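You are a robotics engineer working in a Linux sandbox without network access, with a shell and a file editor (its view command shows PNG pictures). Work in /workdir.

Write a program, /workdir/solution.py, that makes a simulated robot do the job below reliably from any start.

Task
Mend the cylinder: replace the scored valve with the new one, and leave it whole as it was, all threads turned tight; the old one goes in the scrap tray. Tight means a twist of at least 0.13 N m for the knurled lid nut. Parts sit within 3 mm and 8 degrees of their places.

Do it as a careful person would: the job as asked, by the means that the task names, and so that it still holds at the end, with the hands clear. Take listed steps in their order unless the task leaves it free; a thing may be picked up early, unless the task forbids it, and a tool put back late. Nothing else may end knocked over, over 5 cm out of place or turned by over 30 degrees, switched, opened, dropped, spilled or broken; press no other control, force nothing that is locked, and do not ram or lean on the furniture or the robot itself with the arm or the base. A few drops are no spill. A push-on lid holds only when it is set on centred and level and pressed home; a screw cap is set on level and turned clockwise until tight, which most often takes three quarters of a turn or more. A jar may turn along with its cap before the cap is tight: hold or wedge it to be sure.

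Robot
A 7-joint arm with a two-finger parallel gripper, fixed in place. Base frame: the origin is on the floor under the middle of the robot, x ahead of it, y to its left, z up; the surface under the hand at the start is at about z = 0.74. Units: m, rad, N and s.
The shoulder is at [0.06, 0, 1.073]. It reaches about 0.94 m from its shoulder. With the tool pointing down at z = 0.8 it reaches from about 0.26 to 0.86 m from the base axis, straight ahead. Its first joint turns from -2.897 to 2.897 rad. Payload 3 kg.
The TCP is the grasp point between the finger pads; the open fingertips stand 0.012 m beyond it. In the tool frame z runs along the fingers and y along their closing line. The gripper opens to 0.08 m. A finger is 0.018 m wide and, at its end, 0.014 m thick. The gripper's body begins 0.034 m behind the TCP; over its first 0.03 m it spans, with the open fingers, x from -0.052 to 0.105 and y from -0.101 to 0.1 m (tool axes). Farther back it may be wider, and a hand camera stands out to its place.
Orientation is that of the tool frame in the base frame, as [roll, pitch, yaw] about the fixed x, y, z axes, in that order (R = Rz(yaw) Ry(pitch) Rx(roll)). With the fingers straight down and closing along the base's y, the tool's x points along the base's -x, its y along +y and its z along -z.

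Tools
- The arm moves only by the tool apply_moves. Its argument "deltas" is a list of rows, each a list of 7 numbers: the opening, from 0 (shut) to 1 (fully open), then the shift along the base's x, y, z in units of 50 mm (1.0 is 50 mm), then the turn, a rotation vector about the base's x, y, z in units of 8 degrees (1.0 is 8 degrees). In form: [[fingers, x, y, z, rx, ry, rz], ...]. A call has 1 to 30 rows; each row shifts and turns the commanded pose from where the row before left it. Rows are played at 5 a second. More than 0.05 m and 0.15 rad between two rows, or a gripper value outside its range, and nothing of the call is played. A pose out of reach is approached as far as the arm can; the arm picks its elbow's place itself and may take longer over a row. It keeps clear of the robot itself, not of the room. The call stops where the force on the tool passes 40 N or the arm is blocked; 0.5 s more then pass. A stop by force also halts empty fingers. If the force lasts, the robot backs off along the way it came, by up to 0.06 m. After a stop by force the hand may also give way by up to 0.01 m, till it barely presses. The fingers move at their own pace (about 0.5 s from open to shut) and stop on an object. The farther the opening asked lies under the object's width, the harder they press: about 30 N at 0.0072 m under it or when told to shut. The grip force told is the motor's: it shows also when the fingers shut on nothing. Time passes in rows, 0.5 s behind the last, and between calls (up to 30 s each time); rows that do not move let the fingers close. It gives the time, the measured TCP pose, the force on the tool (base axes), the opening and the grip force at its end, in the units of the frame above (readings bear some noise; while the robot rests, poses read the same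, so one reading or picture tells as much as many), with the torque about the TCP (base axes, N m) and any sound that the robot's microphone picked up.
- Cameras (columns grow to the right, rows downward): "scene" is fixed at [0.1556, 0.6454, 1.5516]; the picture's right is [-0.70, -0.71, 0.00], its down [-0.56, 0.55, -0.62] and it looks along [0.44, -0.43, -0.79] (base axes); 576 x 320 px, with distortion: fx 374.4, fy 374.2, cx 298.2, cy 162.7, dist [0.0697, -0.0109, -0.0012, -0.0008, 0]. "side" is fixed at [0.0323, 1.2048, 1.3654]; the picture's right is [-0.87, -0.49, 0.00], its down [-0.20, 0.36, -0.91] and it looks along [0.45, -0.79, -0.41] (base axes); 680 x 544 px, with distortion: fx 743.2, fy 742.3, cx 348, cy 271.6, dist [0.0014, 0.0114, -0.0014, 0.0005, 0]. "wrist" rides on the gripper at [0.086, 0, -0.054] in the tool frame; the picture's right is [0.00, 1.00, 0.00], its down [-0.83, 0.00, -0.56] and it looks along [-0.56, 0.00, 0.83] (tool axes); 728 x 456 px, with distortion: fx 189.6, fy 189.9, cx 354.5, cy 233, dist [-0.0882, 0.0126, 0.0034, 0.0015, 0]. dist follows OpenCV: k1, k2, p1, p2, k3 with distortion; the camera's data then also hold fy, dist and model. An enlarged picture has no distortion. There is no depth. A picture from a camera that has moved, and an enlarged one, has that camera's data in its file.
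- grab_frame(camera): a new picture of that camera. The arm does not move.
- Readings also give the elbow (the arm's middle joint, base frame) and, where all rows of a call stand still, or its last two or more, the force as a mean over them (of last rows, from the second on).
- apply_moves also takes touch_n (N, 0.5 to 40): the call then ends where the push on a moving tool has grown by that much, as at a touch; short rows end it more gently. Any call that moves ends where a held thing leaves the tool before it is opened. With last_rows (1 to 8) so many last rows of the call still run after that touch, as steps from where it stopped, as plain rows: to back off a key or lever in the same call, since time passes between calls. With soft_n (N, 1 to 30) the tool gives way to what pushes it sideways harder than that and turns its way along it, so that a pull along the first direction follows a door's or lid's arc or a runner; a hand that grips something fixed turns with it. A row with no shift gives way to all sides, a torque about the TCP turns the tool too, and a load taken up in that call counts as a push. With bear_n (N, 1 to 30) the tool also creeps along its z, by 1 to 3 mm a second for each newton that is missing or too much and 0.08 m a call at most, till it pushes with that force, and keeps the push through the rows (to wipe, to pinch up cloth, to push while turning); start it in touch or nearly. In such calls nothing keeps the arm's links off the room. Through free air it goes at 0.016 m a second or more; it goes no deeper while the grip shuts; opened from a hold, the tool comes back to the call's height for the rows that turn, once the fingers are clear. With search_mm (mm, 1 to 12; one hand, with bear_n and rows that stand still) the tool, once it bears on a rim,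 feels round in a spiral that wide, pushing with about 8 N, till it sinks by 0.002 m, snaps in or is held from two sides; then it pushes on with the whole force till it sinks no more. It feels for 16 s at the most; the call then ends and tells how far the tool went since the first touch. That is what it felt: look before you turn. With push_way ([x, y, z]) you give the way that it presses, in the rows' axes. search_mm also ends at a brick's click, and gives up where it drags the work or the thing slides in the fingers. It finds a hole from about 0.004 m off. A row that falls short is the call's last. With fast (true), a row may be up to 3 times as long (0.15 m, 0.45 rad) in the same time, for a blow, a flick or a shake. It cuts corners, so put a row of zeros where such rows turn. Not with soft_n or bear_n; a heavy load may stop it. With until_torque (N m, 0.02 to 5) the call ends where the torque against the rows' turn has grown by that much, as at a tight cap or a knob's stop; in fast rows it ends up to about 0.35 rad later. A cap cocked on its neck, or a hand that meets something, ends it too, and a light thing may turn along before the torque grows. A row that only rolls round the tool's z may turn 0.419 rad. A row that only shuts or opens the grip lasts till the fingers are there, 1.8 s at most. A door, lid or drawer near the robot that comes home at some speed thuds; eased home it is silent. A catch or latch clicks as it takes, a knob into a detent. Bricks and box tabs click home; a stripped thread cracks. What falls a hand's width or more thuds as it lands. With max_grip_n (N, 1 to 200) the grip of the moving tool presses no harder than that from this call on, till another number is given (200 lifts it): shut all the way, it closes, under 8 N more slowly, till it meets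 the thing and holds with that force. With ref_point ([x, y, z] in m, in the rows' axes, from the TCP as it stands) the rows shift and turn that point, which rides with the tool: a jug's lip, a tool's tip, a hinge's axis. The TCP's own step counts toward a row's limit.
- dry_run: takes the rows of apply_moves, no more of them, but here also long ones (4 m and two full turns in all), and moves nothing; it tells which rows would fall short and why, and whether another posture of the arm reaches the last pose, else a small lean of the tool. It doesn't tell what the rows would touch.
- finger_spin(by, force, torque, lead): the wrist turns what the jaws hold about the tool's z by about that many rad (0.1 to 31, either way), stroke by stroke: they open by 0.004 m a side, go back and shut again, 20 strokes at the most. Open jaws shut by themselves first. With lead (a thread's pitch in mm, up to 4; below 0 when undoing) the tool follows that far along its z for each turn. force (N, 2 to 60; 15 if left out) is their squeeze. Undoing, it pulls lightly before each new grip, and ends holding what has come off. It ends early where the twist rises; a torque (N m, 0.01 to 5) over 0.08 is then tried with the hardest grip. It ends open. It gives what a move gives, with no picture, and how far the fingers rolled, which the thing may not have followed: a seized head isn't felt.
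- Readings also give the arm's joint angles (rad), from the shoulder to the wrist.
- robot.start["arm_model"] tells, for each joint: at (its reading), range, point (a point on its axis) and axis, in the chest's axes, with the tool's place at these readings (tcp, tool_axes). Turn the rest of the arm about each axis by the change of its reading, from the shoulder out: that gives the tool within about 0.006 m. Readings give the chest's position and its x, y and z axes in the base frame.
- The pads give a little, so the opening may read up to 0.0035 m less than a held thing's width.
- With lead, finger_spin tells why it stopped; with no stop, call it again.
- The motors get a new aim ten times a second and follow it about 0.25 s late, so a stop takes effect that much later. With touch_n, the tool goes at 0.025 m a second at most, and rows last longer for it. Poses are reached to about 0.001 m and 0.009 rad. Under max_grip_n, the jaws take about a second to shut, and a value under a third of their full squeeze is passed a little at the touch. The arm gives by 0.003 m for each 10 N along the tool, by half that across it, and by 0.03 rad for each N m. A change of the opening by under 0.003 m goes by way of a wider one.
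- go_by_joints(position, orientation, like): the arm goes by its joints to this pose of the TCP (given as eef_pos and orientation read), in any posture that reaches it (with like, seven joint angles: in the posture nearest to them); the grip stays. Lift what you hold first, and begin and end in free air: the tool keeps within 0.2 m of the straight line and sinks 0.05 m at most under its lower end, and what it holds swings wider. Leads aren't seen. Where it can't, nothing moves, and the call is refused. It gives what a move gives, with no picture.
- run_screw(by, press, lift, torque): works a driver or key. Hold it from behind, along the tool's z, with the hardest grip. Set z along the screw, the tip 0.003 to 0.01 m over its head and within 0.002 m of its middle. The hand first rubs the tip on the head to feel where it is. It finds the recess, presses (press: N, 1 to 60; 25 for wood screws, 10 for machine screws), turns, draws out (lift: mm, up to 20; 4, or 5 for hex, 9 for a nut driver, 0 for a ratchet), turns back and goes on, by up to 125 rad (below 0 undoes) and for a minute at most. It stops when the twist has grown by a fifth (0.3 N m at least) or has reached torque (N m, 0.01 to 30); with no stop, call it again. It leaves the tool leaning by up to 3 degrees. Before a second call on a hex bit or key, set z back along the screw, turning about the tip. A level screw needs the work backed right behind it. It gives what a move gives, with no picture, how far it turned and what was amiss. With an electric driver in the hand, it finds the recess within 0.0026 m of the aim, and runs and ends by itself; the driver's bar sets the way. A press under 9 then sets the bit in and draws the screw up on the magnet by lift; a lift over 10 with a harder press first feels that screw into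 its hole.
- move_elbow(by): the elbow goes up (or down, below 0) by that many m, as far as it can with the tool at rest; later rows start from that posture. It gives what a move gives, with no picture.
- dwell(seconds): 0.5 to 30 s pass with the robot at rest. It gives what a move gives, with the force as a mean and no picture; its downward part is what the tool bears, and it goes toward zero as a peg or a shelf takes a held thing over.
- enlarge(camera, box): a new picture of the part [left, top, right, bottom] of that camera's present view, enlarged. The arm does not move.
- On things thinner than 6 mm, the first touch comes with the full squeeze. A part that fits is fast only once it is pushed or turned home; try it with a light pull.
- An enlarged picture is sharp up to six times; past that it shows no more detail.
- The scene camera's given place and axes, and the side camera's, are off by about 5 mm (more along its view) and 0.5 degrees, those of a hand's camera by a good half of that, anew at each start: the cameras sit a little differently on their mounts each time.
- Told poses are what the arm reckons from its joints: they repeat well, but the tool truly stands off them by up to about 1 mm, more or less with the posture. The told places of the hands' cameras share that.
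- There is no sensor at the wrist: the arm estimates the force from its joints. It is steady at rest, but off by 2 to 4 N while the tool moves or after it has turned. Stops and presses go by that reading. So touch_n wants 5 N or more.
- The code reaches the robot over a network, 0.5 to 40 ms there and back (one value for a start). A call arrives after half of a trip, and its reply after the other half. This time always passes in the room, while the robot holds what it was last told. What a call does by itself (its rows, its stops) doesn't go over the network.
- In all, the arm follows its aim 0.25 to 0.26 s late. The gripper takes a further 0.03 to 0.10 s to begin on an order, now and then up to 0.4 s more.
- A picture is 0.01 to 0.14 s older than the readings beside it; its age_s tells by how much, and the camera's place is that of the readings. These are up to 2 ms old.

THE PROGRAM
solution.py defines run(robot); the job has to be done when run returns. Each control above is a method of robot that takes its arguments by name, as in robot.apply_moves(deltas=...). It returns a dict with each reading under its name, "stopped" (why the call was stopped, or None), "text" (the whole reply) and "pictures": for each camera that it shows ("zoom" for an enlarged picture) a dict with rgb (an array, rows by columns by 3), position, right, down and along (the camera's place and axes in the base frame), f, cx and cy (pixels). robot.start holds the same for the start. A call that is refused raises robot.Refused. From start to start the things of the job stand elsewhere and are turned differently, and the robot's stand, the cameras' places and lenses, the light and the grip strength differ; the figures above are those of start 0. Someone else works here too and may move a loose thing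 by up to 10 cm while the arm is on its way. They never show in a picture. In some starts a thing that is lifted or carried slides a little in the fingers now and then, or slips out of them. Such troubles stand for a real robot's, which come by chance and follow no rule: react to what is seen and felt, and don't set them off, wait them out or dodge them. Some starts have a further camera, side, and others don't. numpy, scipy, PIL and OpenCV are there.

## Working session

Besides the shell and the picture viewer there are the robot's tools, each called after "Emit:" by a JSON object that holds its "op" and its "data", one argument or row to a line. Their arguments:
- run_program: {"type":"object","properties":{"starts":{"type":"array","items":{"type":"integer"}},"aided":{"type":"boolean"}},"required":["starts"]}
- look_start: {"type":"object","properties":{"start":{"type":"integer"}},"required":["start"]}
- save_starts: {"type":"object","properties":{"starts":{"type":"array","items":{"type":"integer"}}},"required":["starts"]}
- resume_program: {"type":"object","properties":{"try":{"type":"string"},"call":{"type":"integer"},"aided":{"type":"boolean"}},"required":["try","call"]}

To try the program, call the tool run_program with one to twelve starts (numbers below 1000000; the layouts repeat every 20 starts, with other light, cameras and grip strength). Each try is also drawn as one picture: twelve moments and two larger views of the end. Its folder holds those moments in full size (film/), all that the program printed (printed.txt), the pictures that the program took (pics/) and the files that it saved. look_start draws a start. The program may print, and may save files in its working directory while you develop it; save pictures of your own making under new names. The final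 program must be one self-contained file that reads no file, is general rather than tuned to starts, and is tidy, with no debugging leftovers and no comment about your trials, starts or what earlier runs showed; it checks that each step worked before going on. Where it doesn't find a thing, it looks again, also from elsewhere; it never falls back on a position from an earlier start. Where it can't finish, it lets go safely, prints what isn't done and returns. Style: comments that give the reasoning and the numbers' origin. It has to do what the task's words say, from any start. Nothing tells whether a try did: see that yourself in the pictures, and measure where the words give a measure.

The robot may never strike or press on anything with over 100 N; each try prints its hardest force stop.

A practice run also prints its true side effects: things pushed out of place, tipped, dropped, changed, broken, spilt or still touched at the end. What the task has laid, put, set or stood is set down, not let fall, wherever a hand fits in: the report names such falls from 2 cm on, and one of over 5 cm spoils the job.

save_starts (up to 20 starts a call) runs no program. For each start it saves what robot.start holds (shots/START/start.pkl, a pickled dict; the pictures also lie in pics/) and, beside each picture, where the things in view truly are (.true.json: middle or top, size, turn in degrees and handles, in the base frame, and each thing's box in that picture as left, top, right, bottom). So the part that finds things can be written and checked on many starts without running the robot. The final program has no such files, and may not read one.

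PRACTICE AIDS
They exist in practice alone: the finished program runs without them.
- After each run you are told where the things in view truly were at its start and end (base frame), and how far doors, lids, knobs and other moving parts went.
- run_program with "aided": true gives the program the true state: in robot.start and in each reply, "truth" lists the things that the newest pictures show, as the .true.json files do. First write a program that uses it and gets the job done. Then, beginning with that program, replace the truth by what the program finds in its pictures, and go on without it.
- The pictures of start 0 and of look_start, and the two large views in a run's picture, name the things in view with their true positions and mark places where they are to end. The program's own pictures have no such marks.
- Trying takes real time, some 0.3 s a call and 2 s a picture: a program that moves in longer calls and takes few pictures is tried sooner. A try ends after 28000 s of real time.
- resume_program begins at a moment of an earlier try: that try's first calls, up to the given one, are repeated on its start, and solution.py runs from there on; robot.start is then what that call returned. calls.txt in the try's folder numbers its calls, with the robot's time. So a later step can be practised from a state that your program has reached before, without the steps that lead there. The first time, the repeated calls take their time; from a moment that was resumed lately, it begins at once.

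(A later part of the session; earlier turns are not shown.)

```bash
cd /workdir; ls runs; ls runs/008*; cat runs/008*/printed.txt
```

```text
002_start0
003_start0
004_start0
005_start0
006_start0
007_start0
008_start1
008_start10
008_start11
008_start14
008_start18
008_start19
008_start2
008_start3
008_start4
008_start5
008_start6
008_start9
runs/008_start1:
calls.txt
film
film.png
pics
printed.txt
solution.py
v001_scenecyl.pkl
v002_survey.pkl
v003_cal.pkl
v004_tile.pkl
v005_tile.pkl
v006_tile.pkl
v007_cal.pkl
v008_cal.pkl
v009_cal.pkl
v010_cal.pkl
v011_valve.pkl
v012_valvewide.pkl
v013_scrap.pkl

runs/008_start10:
calls.txt
film
film.png
pics
printed.txt
solution.py
v001_scenecyl.pkl
v002_survey.pkl
v003_cal.pkl
v004_tile.pkl
v005_tile.pkl
v006_tile.pkl
v007_cal.pkl
v008_cal.pkl
v009_cal.pkl
v010_cal.pkl
v011_valve.pkl
v012_valvewide.pkl
v013_scrap.pkl

runs/008_start11:
calls.txt
film
film.png
pics
printed.txt
solution.py
v001_scenecyl.pkl
v002_survey.pkl
v003_cal.pkl
v004_tile.pkl
v005_tile.pkl
v006_tile.pkl
v007_cal.pkl
v008_cal.pkl
v009_cal.pkl
v010_cal.pkl
v011_valve.pkl
v012_valvewide.pkl
v013_scrap.pkl

runs/008_start14:
calls.txt
film
film.png
pics
printed.txt
solution.py
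v001_scenecyl.pkl
v002_survey.pkl
v003_cal.pkl
v004_tile.pkl
v005_tile.pkl
v006_tile.pkl
v007_cal.pkl
v008_cal.pkl
v009_cal.pkl
v010_cal.pkl
v011_valve.pkl
v012_valvewide.pkl
v013_scrap.pkl

runs/008_start18:
calls.txt
film
film.png
pics
printed.txt
solution.py
v001_scenecyl.pkl
v002_survey.pkl
v003_cal.pkl
v004_tile.pkl
v005_tile.pkl
v006_tile.pkl
v007_cal.pkl
v008_cal.pkl
v009_cal.pkl
v010_cal.pkl
v011_valve.pkl
v012_valvewide.pkl
v013_scrap.pkl

runs/008_start19:
calls.txt
film
film.png
pics
printed.txt
solution.py
v001_scenecyl.pkl
v002_survey.pkl
v003_cal.pkl
v004_tile.pkl
v005_tile.pkl
v006_tile.pkl
v007_cal.pkl
v008_cal.pkl
v009_cal.pkl
v010_cal.pkl
v011_valve.pkl
v012_valvewide.pkl
v013_scrap.pkl

runs/008_start2:
calls.txt
film
film.png
pics
printed.txt
solution.py
v001_scenecyl.pkl
v002_survey.pkl
v003_cal.pkl
v004_tile.pkl
v005_tile.pkl
v006_tile.pkl
v007_cal.pkl
v008_cal.pkl
v009_cal.pkl
v010_cal.pkl
v011_valve.pkl
v012_valvewide.pkl
v013_scrap.pkl

runs/008_start3:
calls.txt
film
film.png
pics
printed.txt
solution.py
v001_scenecyl.pkl
v002_survey.pkl
v003_cal.pkl
v004_tile.pkl
v005_tile.pkl
v006_tile.pkl
v007_cal.pkl
v008_cal.pkl
v009_cal.pkl
v010_cal.pkl
v011_valve.pkl
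v012_valvewide.pkl
v013_scrap.pkl

runs/008_start4:
calls.txt
film
film.png
pics
printed.txt
solution.py
v001_scenecyl.pkl
v002_survey.pkl
v003_cal.pkl
v004_tile.pkl
v005_tile.pkl
v006_tile.pkl
v007_cal.pkl
v008_cal.pkl
v009_cal.pkl
v010_cal.pkl
v011_valve.pkl
v012_valvewide.pkl
v013_scrap.pkl

runs/008_start5:
calls.txt
film
film.png
pics
printed.txt
solution.py
v001_scenecyl.pkl
v002_survey.pkl
v003_cal.pkl
v004_tile.pkl
v005_tile.pkl
v006_tile.pkl
v007_cal.pkl
v008_cal.pkl
v009_cal.pkl
v010_cal.pkl
v011_valve.pkl
v012_valvewide.pkl
v013_scrap.pkl

runs/008_start6:
calls.txt
film
film.png
pics
printed.txt
solution.py
v001_scenecyl.pkl
v002_survey.pkl
v003_cal.pkl
v004_tile.pkl
v005_tile.pkl
v006_tile.pkl
v007_cal.pkl
v008_cal.pkl
v009_cal.pkl
v010_cal.pkl
v011_valve.pkl
v012_valvewide.pkl
v013_scrap.pkl

runs/008_start9:
calls.txt
film
film.png
pics
printed.txt
solution.py
v001_scenecyl.pkl
v002_survey.pkl
v003_cal.pkl
v004_tile.pkl
v005_tile.pkl
v006_tile.pkl
v007_cal.pkl
v008_cal.pkl
v009_cal.pkl
v010_cal.pkl
v011_valve.pkl
v012_valvewide.pkl
v013_scrap.pkl
go [0.525 0.395 1.04 ] t 3.3 [0.5256, 0.3941, 1.0402] [-3.141, 0.0, -3.14] F [-0.4, 0.5, -0.7] T [-0.15, 0.06, 0.11] w 0.0799 0.0 stop None []
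go [0.605 0.395 0.885] t 5.4 [0.605, 0.3956, 0.8855] [-3.141, 0.0, -3.14] F [-0.2, -1.6, 2.0] T [0.08, 0.2, 0.05] w 0.0799 0.1 stop None []
roll t 6.8 [0.6046, 0.3959, 0.8856] [-3.141, 0.003, -1.567] F [-0.1, 0.9, -1.4] T [-0.35, 0.14, -0.2] w 0.0799 0.0 stop None []
roll t 8.1 [0.6048, 0.3951, 0.8857] [3.14, -0.002, 0.005] F [0.5, 0.9, -2.4] T [-0.23, 0.51, -0.08] w 0.0799 0.1 stop None []
go [0.605 0.395 1.   ] t 9.3 [0.6053, 0.3953, 1.0001] [3.14, -0.002, -0.003] F [-0.9, 0.8, -1.7] T [-0.16, 0.41, -0.13] w 0.0799 0.1 stop None []
roll t 11.1 [0.6052, 0.3955, 0.9999] [3.138, 0.0, -2.281] F [0.0, -0.2, -1.3] T [-0.09, -0.02, -0.15] w 0.0799 0.1 stop None []
go [0.5503 0.5807 0.87  ] t 13.3 [0.5511, 0.5797, 0.8696] [-3.135, 0.003, -2.267] F [0.1, 0.3, -2.2] T [-0.19, 0.29, 0.12] w 0.0799 0.0 stop None []
go [0.644 0.193 0.87 ] t 16.4 [0.6426, 0.1941, 0.8697] [3.142, -0.004, 3.14] F [-2.0, -0.5, 0.5] T [0.08, -0.24, -0.03] w 0.0799 0.2 stop None []
go [0.525 0.395 1.04 ] t 2.2 [0.5243, 0.3963, 1.0413] [-3.142, 0.0, 3.141] F [-1.1, -0.1, 0.6] T [0.13, -0.11, 0.07] w 0.08 0.0 stop None []
go [0.605 0.395 0.885] t 4.5 [0.6059, 0.394, 0.8845] [-3.142, 0.0, 3.141] F [-1.8, 0.7, 1.6] T [-0.05, -0.13, 0.01] w 0.08 0.2 stop None []
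roll t 5.9 [0.6059, 0.3943, 0.8841] [-3.14, 0.002, -1.562] F [2.1, 0.2, -1.6] T [0.59, 0.52, -0.16] w 0.08 0.1 stop None []
roll t 7.3 [0.606, 0.3948, 0.8845] [3.142, 0.004, 0.002] F [1.8, 0.1, -0.7] T [0.63, 0.54, -0.25] w 0.08 0.0 stop None []
go [0.605 0.395 1.   ] t 8.6 [0.6046, 0.3943, 1.0001] [3.14, -0.006, -0.005] F [2.6, 0.2, -0.5] T [0.75, 0.63, -0.32] w 0.08 0.1 stop None []
roll t 10.6 [0.6047, 0.3944, 1.0001] [-3.142, -0.003, -2.731] F [-0.3, 0.0, 0.3] T [0.16, -0.01, 0.04] w 0.08 0.0 stop None []
go [0.648 0.263 0.87 ] t 12.0 [0.648, 0.2626, 0.8701] [-3.138, 0.0, -2.711] F [-0.2, -1.0, 0.3] T [0.31, 0.08, -0.02] w 0.08 0.1 stop None []
go [0.583 0.146 0.87 ] t 13.4 [0.5828, 0.1466, 0.8698] [3.133, 0.0, 3.135] F [-0.8, 1.2, 0.3] T [-0.1, -0.03, -0.01] w 0.08 0.0 stop None []
go [0.625 0.395 1.04 ] t 2.0 [0.6256, 0.3947, 1.0402] [-3.141, -0.004, -3.14] F [0.8, -0.1, 1.3] T [0.09, 0.12, -0.1] w 0.0801 0.1 stop None []
go [0.705 0.395 0.885] t 3.7 [0.704, 0.3952, 0.8842] [-3.141, -0.002, -3.14] F [1.0, -0.5, 0.4] T [0.09, 0.08, 0.08] w 0.0801 0.1 stop None []
roll t 5.1 [0.7047, 0.3944, 0.8845] [-3.14, 0.0, -1.571] F [0.8, -0.9, 1.5] T [-0.02, -0.02, 0.09] w 0.0801 0.0 stop None []
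roll t 6.5 [0.7042, 0.3958, 0.8851] [3.14, 0.007, 0.003] F [0.6, -1.4, 1.5] T [0.08, 0.07, 0.02] w 0.0801 0.0 stop None []
go [0.705 0.395 1.   ] t 7.7 [0.7051, 0.3946, 0.999] [3.141, -0.003, 0.0] F [1.3, -2.0, 0.9] T [0.2, 0.35, 0.27] w 0.0801 0.0 stop None []
roll t 9.6 [0.7054, 0.3948, 0.9996] [-3.14, 0.0, -2.409] F [0.1, -0.6, 0.3] T [-0.01, 0.09, -0.01] w 0.0801 0.1 stop None []
go [0.6221 0.5115 0.87  ] t 11.2 [0.622, 0.5106, 0.8702] [-3.138, 0.0, -2.405] F [1.4, 0.4, 0.9] T [0.01, 0.05, -0.11] w 0.0801 0.0 stop None []
go [0.684 0.155 0.87 ] t 13.4 [0.6838, 0.1553, 0.8699] [3.134, -0.002, -3.138] F [1.2, 0.3, 0.1] T [-0.25, 0.19, -0.03] w 0.0801 0.0 stop None []
go [0.625 0.295 1.04 ] t 2.5 [0.6248, 0.296, 1.0392] [-3.14, -0.002, -3.141] F [-1.5, -0.5, -1.8] T [0.09, -0.25, -0.02] w 0.0801 0.0 stop None []
go [0.705 0.295 0.885] t 4.1 [0.7049, 0.2939, 0.8859] [3.142, -0.002, -3.141] F [-1.1, 0.1, -0.9] T [-0.05, -0.12, 0.0] w 0.0801 0.0 stop None []
roll t 5.4 [0.7051, 0.2944, 0.8857] [3.141, -0.001, -1.563] F [-1.5, 0.4, -0.6] T [0.09, -0.1, 0.27] w 0.0801 0.0 stop None []
roll t 6.7 [0.705, 0.2945, 0.8858] [3.14, 0.002, 0.002] F [-0.8, -0.1, -0.9] T [0.16, 0.03, 0.26] w 0.0801 0.0 stop None []
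go [0.705 0.295 1.   ] t 7.9 [0.7049, 0.2941, 1.0009] [3.14, 0.002, -0.011] F [-1.5, 0.8, -2.4] T [0.25, -0.16, 0.24] w 0.0801 0.0 stop None []
roll t 9.7 [0.705, 0.295, 1.0004] [-3.142, -0.002, -2.339] F [-0.9, 0.9, -0.8] T [0.01, -0.13, 0.11] w 0.0801 0.0 stop None []
go [0.536 0.496 0.87 ] t 11.6 [0.5367, 0.4952, 0.8702] [-3.138, 0.0, -2.335] F [-2.1, -0.1, -1.0] T [0.08, -0.21, 0.07] w 0.0801 0.1 stop None []
go [0.723 0.091 0.87 ] t 14.2 [0.7222, 0.0915, 0.8706] [3.133, -0.002, 3.141] F [-1.8, 0.1, -2.2] T [0.05, -0.23, -0.03] w 0.0801 0.1 stop None []
go [0.2334 0.5794 1.04  ] t 2.0 [0.234, 0.5793, 1.0402] [3.14, -0.005, -2.351] F [-2.3, 0.9, 0.3] T [-0.29, -0.45, 0.18] w 0.08 0.1 stop None []
go [0.29  0.636 0.885] t 3.6 [0.2896, 0.6352, 0.8843] [-3.14, 0.002, -2.358] F [-2.4, 0.5, 1.1] T [-0.1, -0.32, -0.07] w 0.08 0.0 stop None []
roll t 4.9 [0.2899, 0.6355, 0.8838] [-3.14, 0.002, -0.784] F [-4.1, 1.6, 0.4] T [-0.41, -0.47, -0.08] w 0.08 0.1 stop None []
roll t 6.3 [0.2897, 0.6363, 0.8846] [-3.14, 0.003, 0.789] F [-3.3, 0.5, -0.6] T [-0.2, -0.27, -0.16] w 0.08 0.2 stop None []
go [0.29  0.636 1.   ] t 7.5 [0.2897, 0.6354, 0.9998] [-3.138, 0.002, 0.779] F [-3.5, 0.9, -0.2] T [-0.32, -0.53, -0.05] w 0.08 0.0 stop None []
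roll t 9.2 [0.2906, 0.6354, 1.0001] [-3.14, 0.007, -1.628] F [-3.7, 0.3, 0.1] T [-0.4, -0.43, 0.04] w 0.08 0.1 stop None []
go [0.096 0.715 0.87 ] t 11.7 [0.0972, 0.7158, 0.8701] [3.14, -0.005, -1.616] F [-2.3, 0.5, 0.8] T [-0.31, -0.27, -0.05] w 0.08 0.0 stop None []
go [0.468 0.518 0.87 ] t 14.2 [0.4682, 0.5165, 0.8706] [-3.14, -0.003, -2.353] F [-1.1, -0.8, 0.0] T [-0.18, -0.11, 0.08] w 0.08 0.1 stop None []
go [ 0.6504 -0.0914  1.04  ] t 2.1 [0.6499, -0.0918, 1.0402] [3.14, -0.003, 2.351] F [0.8, -0.4, -0.2] T [0.15, 0.0, -0.06] w 0.0801 0.0 stop None []
go [ 0.707 -0.148  0.885] t 3.7 [0.7067, -0.1475, 0.8852] [3.14, -0.001, 2.365] F [0.9, 0.4, -0.2] T [-0.02, -0.03, -0.19] w 0.0801 0.1 stop None []
roll t 5.2 [0.7078, -0.1474, 0.8852] [-3.137, 0.0, -2.354] F [-1.1, 1.6, 1.0] T [-0.25, -0.2, -0.05] w 0.0801 0.0 stop None []
roll t 6.6 [0.7077, -0.1469, 0.8851] [-3.138, 0.002, -0.782] F [1.0, 3.0, -0.2] T [-0.37, -0.06, 0.19] w 0.0801 0.0 stop None []
go [ 0.707 -0.148  1.   ] t 7.8 [0.7067, -0.1487, 0.9989] [3.136, 0.0, -0.793] F [0.9, 2.7, 1.9] T [-0.31, 0.02, 0.18] w 0.0801 0.0 stop None []
roll t 9.8 [0.7065, -0.1485, 0.9994] [3.14, 0.003, 2.978] F [1.0, 2.1, 3.1] T [-0.18, 0.1, -0.13] w 0.0801 0.1 stop None []
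go [ 0.618 -0.092  0.87 ] t 11.2 [0.618, -0.0915, 0.8706] [3.14, -0.004, 2.98] F [0.4, 0.1, 0.3] T [0.18, -0.02, 0.02] w 0.0801 0.1 stop None []
go [ 0.56  -0.305  0.87 ] t 12.8 [0.5598, -0.3058, 0.8699] [3.14, -0.004, 2.358] F [-0.3, 0.2, -0.5] T [0.04, -0.12, -0.08] w 0.0801 0.0 stop None []
go [0.525 0.395 1.04 ] t 3.0 [0.5246, 0.3958, 1.0413] [-3.141, 0.0, 3.141] F [1.1, -0.8, 1.4] T [0.14, 0.02, -0.09] w 0.0801 0.1 stop None []
go [0.605 0.395 0.885] t 4.7 [0.6053, 0.3941, 0.8846] [-3.141, -0.002, 3.141] F [0.0, -1.2, 1.7] T [0.16, 0.0, 0.15] w 0.0801 0.0 stop None []
roll t 6.8 [0.6046, 0.394, 0.8846] [3.14, -0.003, -1.569] F [-0.1, -0.7, -0.3] T [-0.08, 0.02, -0.14] w 0.0801 0.1 stop None []
roll t 8.2 [0.6055, 0.3941, 0.8845] [3.138, -0.005, 0.007] F [-1.6, 0.0, 0.6] T [-0.19, -0.13, -0.35] w 0.0801 0.1 stop None []
go [0.605 0.395 1.   ] t 9.4 [0.6047, 0.3949, 0.9993] [-3.138, 0.004, -0.002] F [0.1, -0.2, -0.4] T [-0.12, 0.02, -0.23] w 0.0801 0.0 stop None []
roll t 11.4 [0.6054, 0.3949, 0.9996] [-3.14, 0.003, -2.681] F [0.4, 0.9, -0.1] T [-0.1, -0.08, -0.09] w 0.0801 0.0 stop None []
go [0.614 0.282 0.87 ] t 12.9 [0.6136, 0.2814, 0.8703] [-3.142, 0.003, -2.662] F [-0.6, -0.2, 0.9] T [-0.05, -0.05, -0.04] w 0.0801 0.0 stop None []
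go [0.621 0.183 0.87 ] t 14.4 [0.6208, 0.1835, 0.8701] [3.136, 0.002, 3.141] F [0.2, -0.4, -0.4] T [-0.04, 0.17, -0.09] w 0.0801 0.1 stop None []
go [0.525 0.345 1.04 ] t 3.2 [0.524, 0.3455, 1.0395] [3.141, 0.0, 3.142] F [0.4, 1.5, -0.8] T [-0.17, 0.07, 0.09] w 0.0799 0.1 stop None []
go [0.605 0.345 0.885] t 4.8 [0.6052, 0.3444, 0.8858] [-3.14, -0.002, 3.142] F [0.4, 0.9, -1.2] T [-0.12, 0.13, 0.08] w 0.0799 0.0 stop None []
roll t 7.0 [0.6063, 0.3448, 0.885] [3.138, -0.002, -1.572] F [-1.2, -5.9, -0.3] T [0.8, -0.04, 0.06] w 0.0799 0.1 stop None []
roll t 8.3 [0.6061, 0.3439, 0.8852] [-3.138, 0.001, 0.009] F [0.7, -7.3, 0.6] T [1.08, 0.16, -0.01] w 0.0799 0.2 stop None []
go [0.605 0.345 1.   ] t 9.6 [0.6042, 0.3454, 1.0006] [3.14, -0.003, 0.002] F [-0.3, -8.4, -0.7] T [1.35, 0.08, -0.11] w 0.0799 0.0 stop None []
roll t 11.4 [0.6044, 0.3455, 1.0] [3.136, 0.004, -2.299] F [0.6, -2.5, -1.3] T [0.33, 0.07, -0.02] w 0.0799 0.1 stop None []
go [0.543 0.554 0.87 ] t 13.1 [0.5433, 0.555, 0.8706] [-3.135, -0.007, -2.279] F [0.9, -2.9, 0.4] T [0.47, 0.14, -0.05] w 0.0799 0.0 stop None []
go [0.59  0.158 0.87 ] t 15.5 [0.5904, 0.1573, 0.8687] [3.136, 0.002, 3.139] F [0.9, 2.1, -1.4] T [-0.17, 0.18, 0.07] w 0.0799 0.1 stop None []
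go [0.625 0.345 1.04 ] t 1.6 [0.6253, 0.345, 1.0402] [-3.141, -0.004, 3.142] F [-3.0, 0.7, 0.8] T [-0.25, -0.37, 0.02] w 0.0799 0.1 stop None []
go [0.705 0.345 0.885] t 3.2 [0.705, 0.3452, 0.8849] [3.14, 0.002, 3.141] F [-2.8, 0.3, 2.0] T [-0.11, -0.35, 0.23] w 0.0799 0.1 stop None []
roll t 4.5 [0.7046, 0.3449, 0.8852] [3.138, 0.003, -1.564] F [-3.1, 0.8, 2.3] T [-0.27, -0.36, 0.33] w 0.0799 0.1 stop None []
roll t 5.8 [0.7051, 0.3456, 0.8847] [-3.14, 0.002, 0.003] F [-4.5, 0.8, 5.2] T [-0.21, -0.4, 0.24] w 0.0799 0.0 stop None []
go [0.705 0.345 1.   ] t 7.0 [0.7042, 0.3449, 1.0] [3.136, 0.002, -0.007] F [-3.9, 2.4, 4.4] T [-0.38, -0.38, 0.51] w 0.0799 0.1 stop None []
roll t 8.9 [0.7055, 0.3443, 0.9997] [3.138, 0.004, -2.524] F [-2.5, 1.5, 1.3] T [-0.22, -0.34, 0.13] w 0.0799 0.1 stop None []
go [0.603 0.393 0.87 ] t 10.2 [0.6031, 0.3928, 0.871] [-3.138, -0.004, -2.51] F [-3.5, 1.0, 0.8] T [-0.24, -0.49, 0.2] w 0.0799 0.0 stop None []
go [0.738 0.133 0.87 ] t 12.4 [0.7378, 0.133, 0.8698] [3.14, 0.002, -3.139] F [-3.4, 0.2, 1.9] T [-0.04, -0.34, 0.07] w 0.0799 0.1 stop None []
go [0.575 0.295 1.04 ] t 2.5 [0.5749, 0.2948, 1.0396] [3.142, 0.0, 3.142] F [0.7, -0.7, 0.4] T [-0.02, 0.26, -0.04] w 0.08 0.1 stop None []
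go [0.655 0.295 0.885] t 4.7 [0.6551, 0.2949, 0.8851] [3.142, 0.0, -3.14] F [0.1, -0.7, -0.6] T [-0.04, 0.21, 0.18] w 0.08 0.1 stop None []
roll t 6.1 [0.6552, 0.2946, 0.8849] [-3.142, -0.002, -1.567] F [-2.7, -5.3, -2.4] T [0.68, -0.13, -0.01] w 0.08 0.0 stop None []
roll t 7.6 [0.6549, 0.2952, 0.8847] [3.14, 0.002, -0.002] F [-4.3, -7.4, -1.6] T [0.91, -0.17, -0.16] w 0.08 0.2 stop None []
go [0.655 0.295 1.   ] t 8.7 [0.6546, 0.2946, 1.0009] [-3.14, 0.0, -0.005] F [-3.1, -5.6, -3.0] T [0.66, -0.01, -0.09] w 0.08 0.0 stop None []
roll t 10.6 [0.6548, 0.2948, 1.0004] [3.138, 0.002, -2.836] F [1.2, -2.0, -0.7] T [0.27, 0.34, 0.13] w 0.08 0.1 stop None []
go [0.524 0.152 0.87 ] t 12.2 [0.5237, 0.1515, 0.8696] [-3.138, -0.002, -2.815] F [0.6, -1.5, -0.2] T [0.06, 0.33, 0.15] w 0.08 0.1 stop None []
go [0.627 0.057 0.87 ] t 13.5 [0.627, 0.0569, 0.8697] [-3.14, 0.0, 3.14] F [0.6, -1.9, 0.5] T [0.15, 0.27, 0.21] w 0.08 0.0 stop None []
go [ 0.5444 -0.1984  1.04  ] t 2.5 [0.5451, -0.1979, 1.0401] [-3.138, -0.002, 2.356] F [0.8, -2.3, 0.5] T [0.24, 0.15, -0.23] w 0.08 0.0 stop None []
go [ 0.601 -0.255  0.885] t 4.0 [0.6016, -0.2546, 0.8844] [-3.142, -0.002, 2.356] F [1.5, 0.1, 1.1] T [-0.04, 0.32, -0.09] w 0.08 0.1 stop None []
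roll t 5.3 [0.6017, -0.2543, 0.8847] [-3.141, -0.001, -2.344] F [-0.3, 0.8, -0.7] T [0.41, 0.14, 0.05] w 0.08 0.0 stop None []
roll t 6.6 [0.6009, -0.2547, 0.8846] [3.136, 0.002, -0.787] F [-0.3, 0.9, -1.4] T [0.28, -0.06, 0.27] w 0.08 0.1 stop None []
go [ 0.601 -0.255  1.   ] t 7.8 [0.6007, -0.2551, 0.9999] [-3.138, -0.005, -0.796] F [-1.5, 2.0, -3.0] T [0.15, -0.06, 0.35] w 0.08 0.0 stop None []
roll t 9.9 [0.601, -0.2556, 0.9998] [-3.136, 0.004, 2.574] F [0.8, -0.3, -0.3] T [0.08, 0.12, -0.13] w 0.08 0.0 stop None []
go [ 0.68  -0.386  0.87 ] t 11.4 [0.6799, -0.3861, 0.8704] [3.141, -0.005, 2.596] F [0.1, 0.8, 0.5] T [-0.08, 0.12, 0.0] w 0.08 0.1 stop None []
go [ 0.453 -0.413  0.87 ] t 13.7 [0.4539, -0.4121, 0.8692] [-3.14, 0.003, 2.356] F [-0.9, -0.7, 1.4] T [0.06, -0.13, -0.11] w 0.08 0.1 stop None []
go [0.575 0.295 1.04 ] t 2.8 [0.5747, 0.2949, 1.0391] [3.14, 0.0, -3.14] F [-2.1, 1.1, -0.7] T [0.01, -0.26, -0.03] w 0.08 0.0 stop None []
go [0.655 0.295 0.885] t 4.4 [0.6552, 0.2948, 0.8852] [3.14, -0.002, -3.14] F [-2.0, -0.2, 0.2] T [0.05, -0.32, 0.09] w 0.08 0.1 stop None []
roll t 5.9 [0.6552, 0.2948, 0.8859] [-3.14, 0.003, -1.572] F [-5.5, 1.6, 2.3] T [0.24, -0.11, 0.41] w 0.08 0.0 stop None []
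roll t 7.3 [0.6557, 0.2954, 0.8859] [-3.14, -0.002, 0.011] F [-5.8, 3.5, 4.3] T [0.15, -0.12, 0.53] w 0.08 0.1 stop None []
go [0.655 0.295 1.   ] t 8.5 [0.6549, 0.2944, 0.9999] [3.142, 0.002, 0.0] F [-6.5, 2.7, 4.1] T [0.11, -0.06, 0.5] w 0.08 0.0 stop None []
roll t 10.2 [0.654, 0.2948, 0.9994] [3.136, 0.005, -2.389] F [-4.8, 0.8, 2.2] T [0.1, -0.31, 0.29] w 0.08 0.1 stop None []
go [0.59  0.508 0.87 ] t 12.7 [0.5908, 0.5064, 0.8705] [-3.138, -0.002, -2.37] F [-3.6, 1.9, 1.0] T [-0.11, -0.21, 0.3] w 0.08 0.1 stop None []
go [0.641 0.111 0.87 ] t 15.8 [0.6407, 0.1136, 0.8684] [3.141, -0.002, 3.142] F [-3.6, 2.2, -1.0] T [-0.16, -0.36, -0.02] w 0.08 0.0 stop None []
```

```bash
cd /workdir; cat > tmp/pm.py <<'EOF'
import sys,glob,pickle
from PIL import Image, ImageDraw
def montage(ims,labels,cols,w,out='/workdir/tmp/m.png'):
    ims=[Image.fromarray(i) for i in ims]
    ims=[i.resize((w,int(i.height*w/i.width)),Image.LANCZOS) for i in ims]
    h=max(i.height for i in ims); rows=(len(ims)+cols-1)//cols
    W=Image.new('RGB',(w*cols,h*rows))
    for k,(i,t) in enumerate(zip(ims,labels)):
        d=ImageDraw.Draw(i); d.rectangle([0,0,6*len(t)+4,12],fill='black'); d.text((2,0),t,fill='white'); W.paste(i,((k%cols)*w,(k//cols)*h))
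    W.save(out)
if __name__=='__main__':
    fs=sys.argv[3:]
    montage([pickle.load(open(f,'rb'))['pic']['rgb'] for f in fs],[f[5:-4] for f in fs],int(sys.argv[1]),int(sys.argv[2]))
EOF
python3 tmp/pm.py 4 440 runs/008*/v011*.pkl runs/008*/v008*.pkl; cp tmp/m.png tmp/m1.png;  python3 tmp/pm.py 3 580 runs/008_start{1,4,6,10}/v00[245]*.pkl
```

```text
(no output)
```

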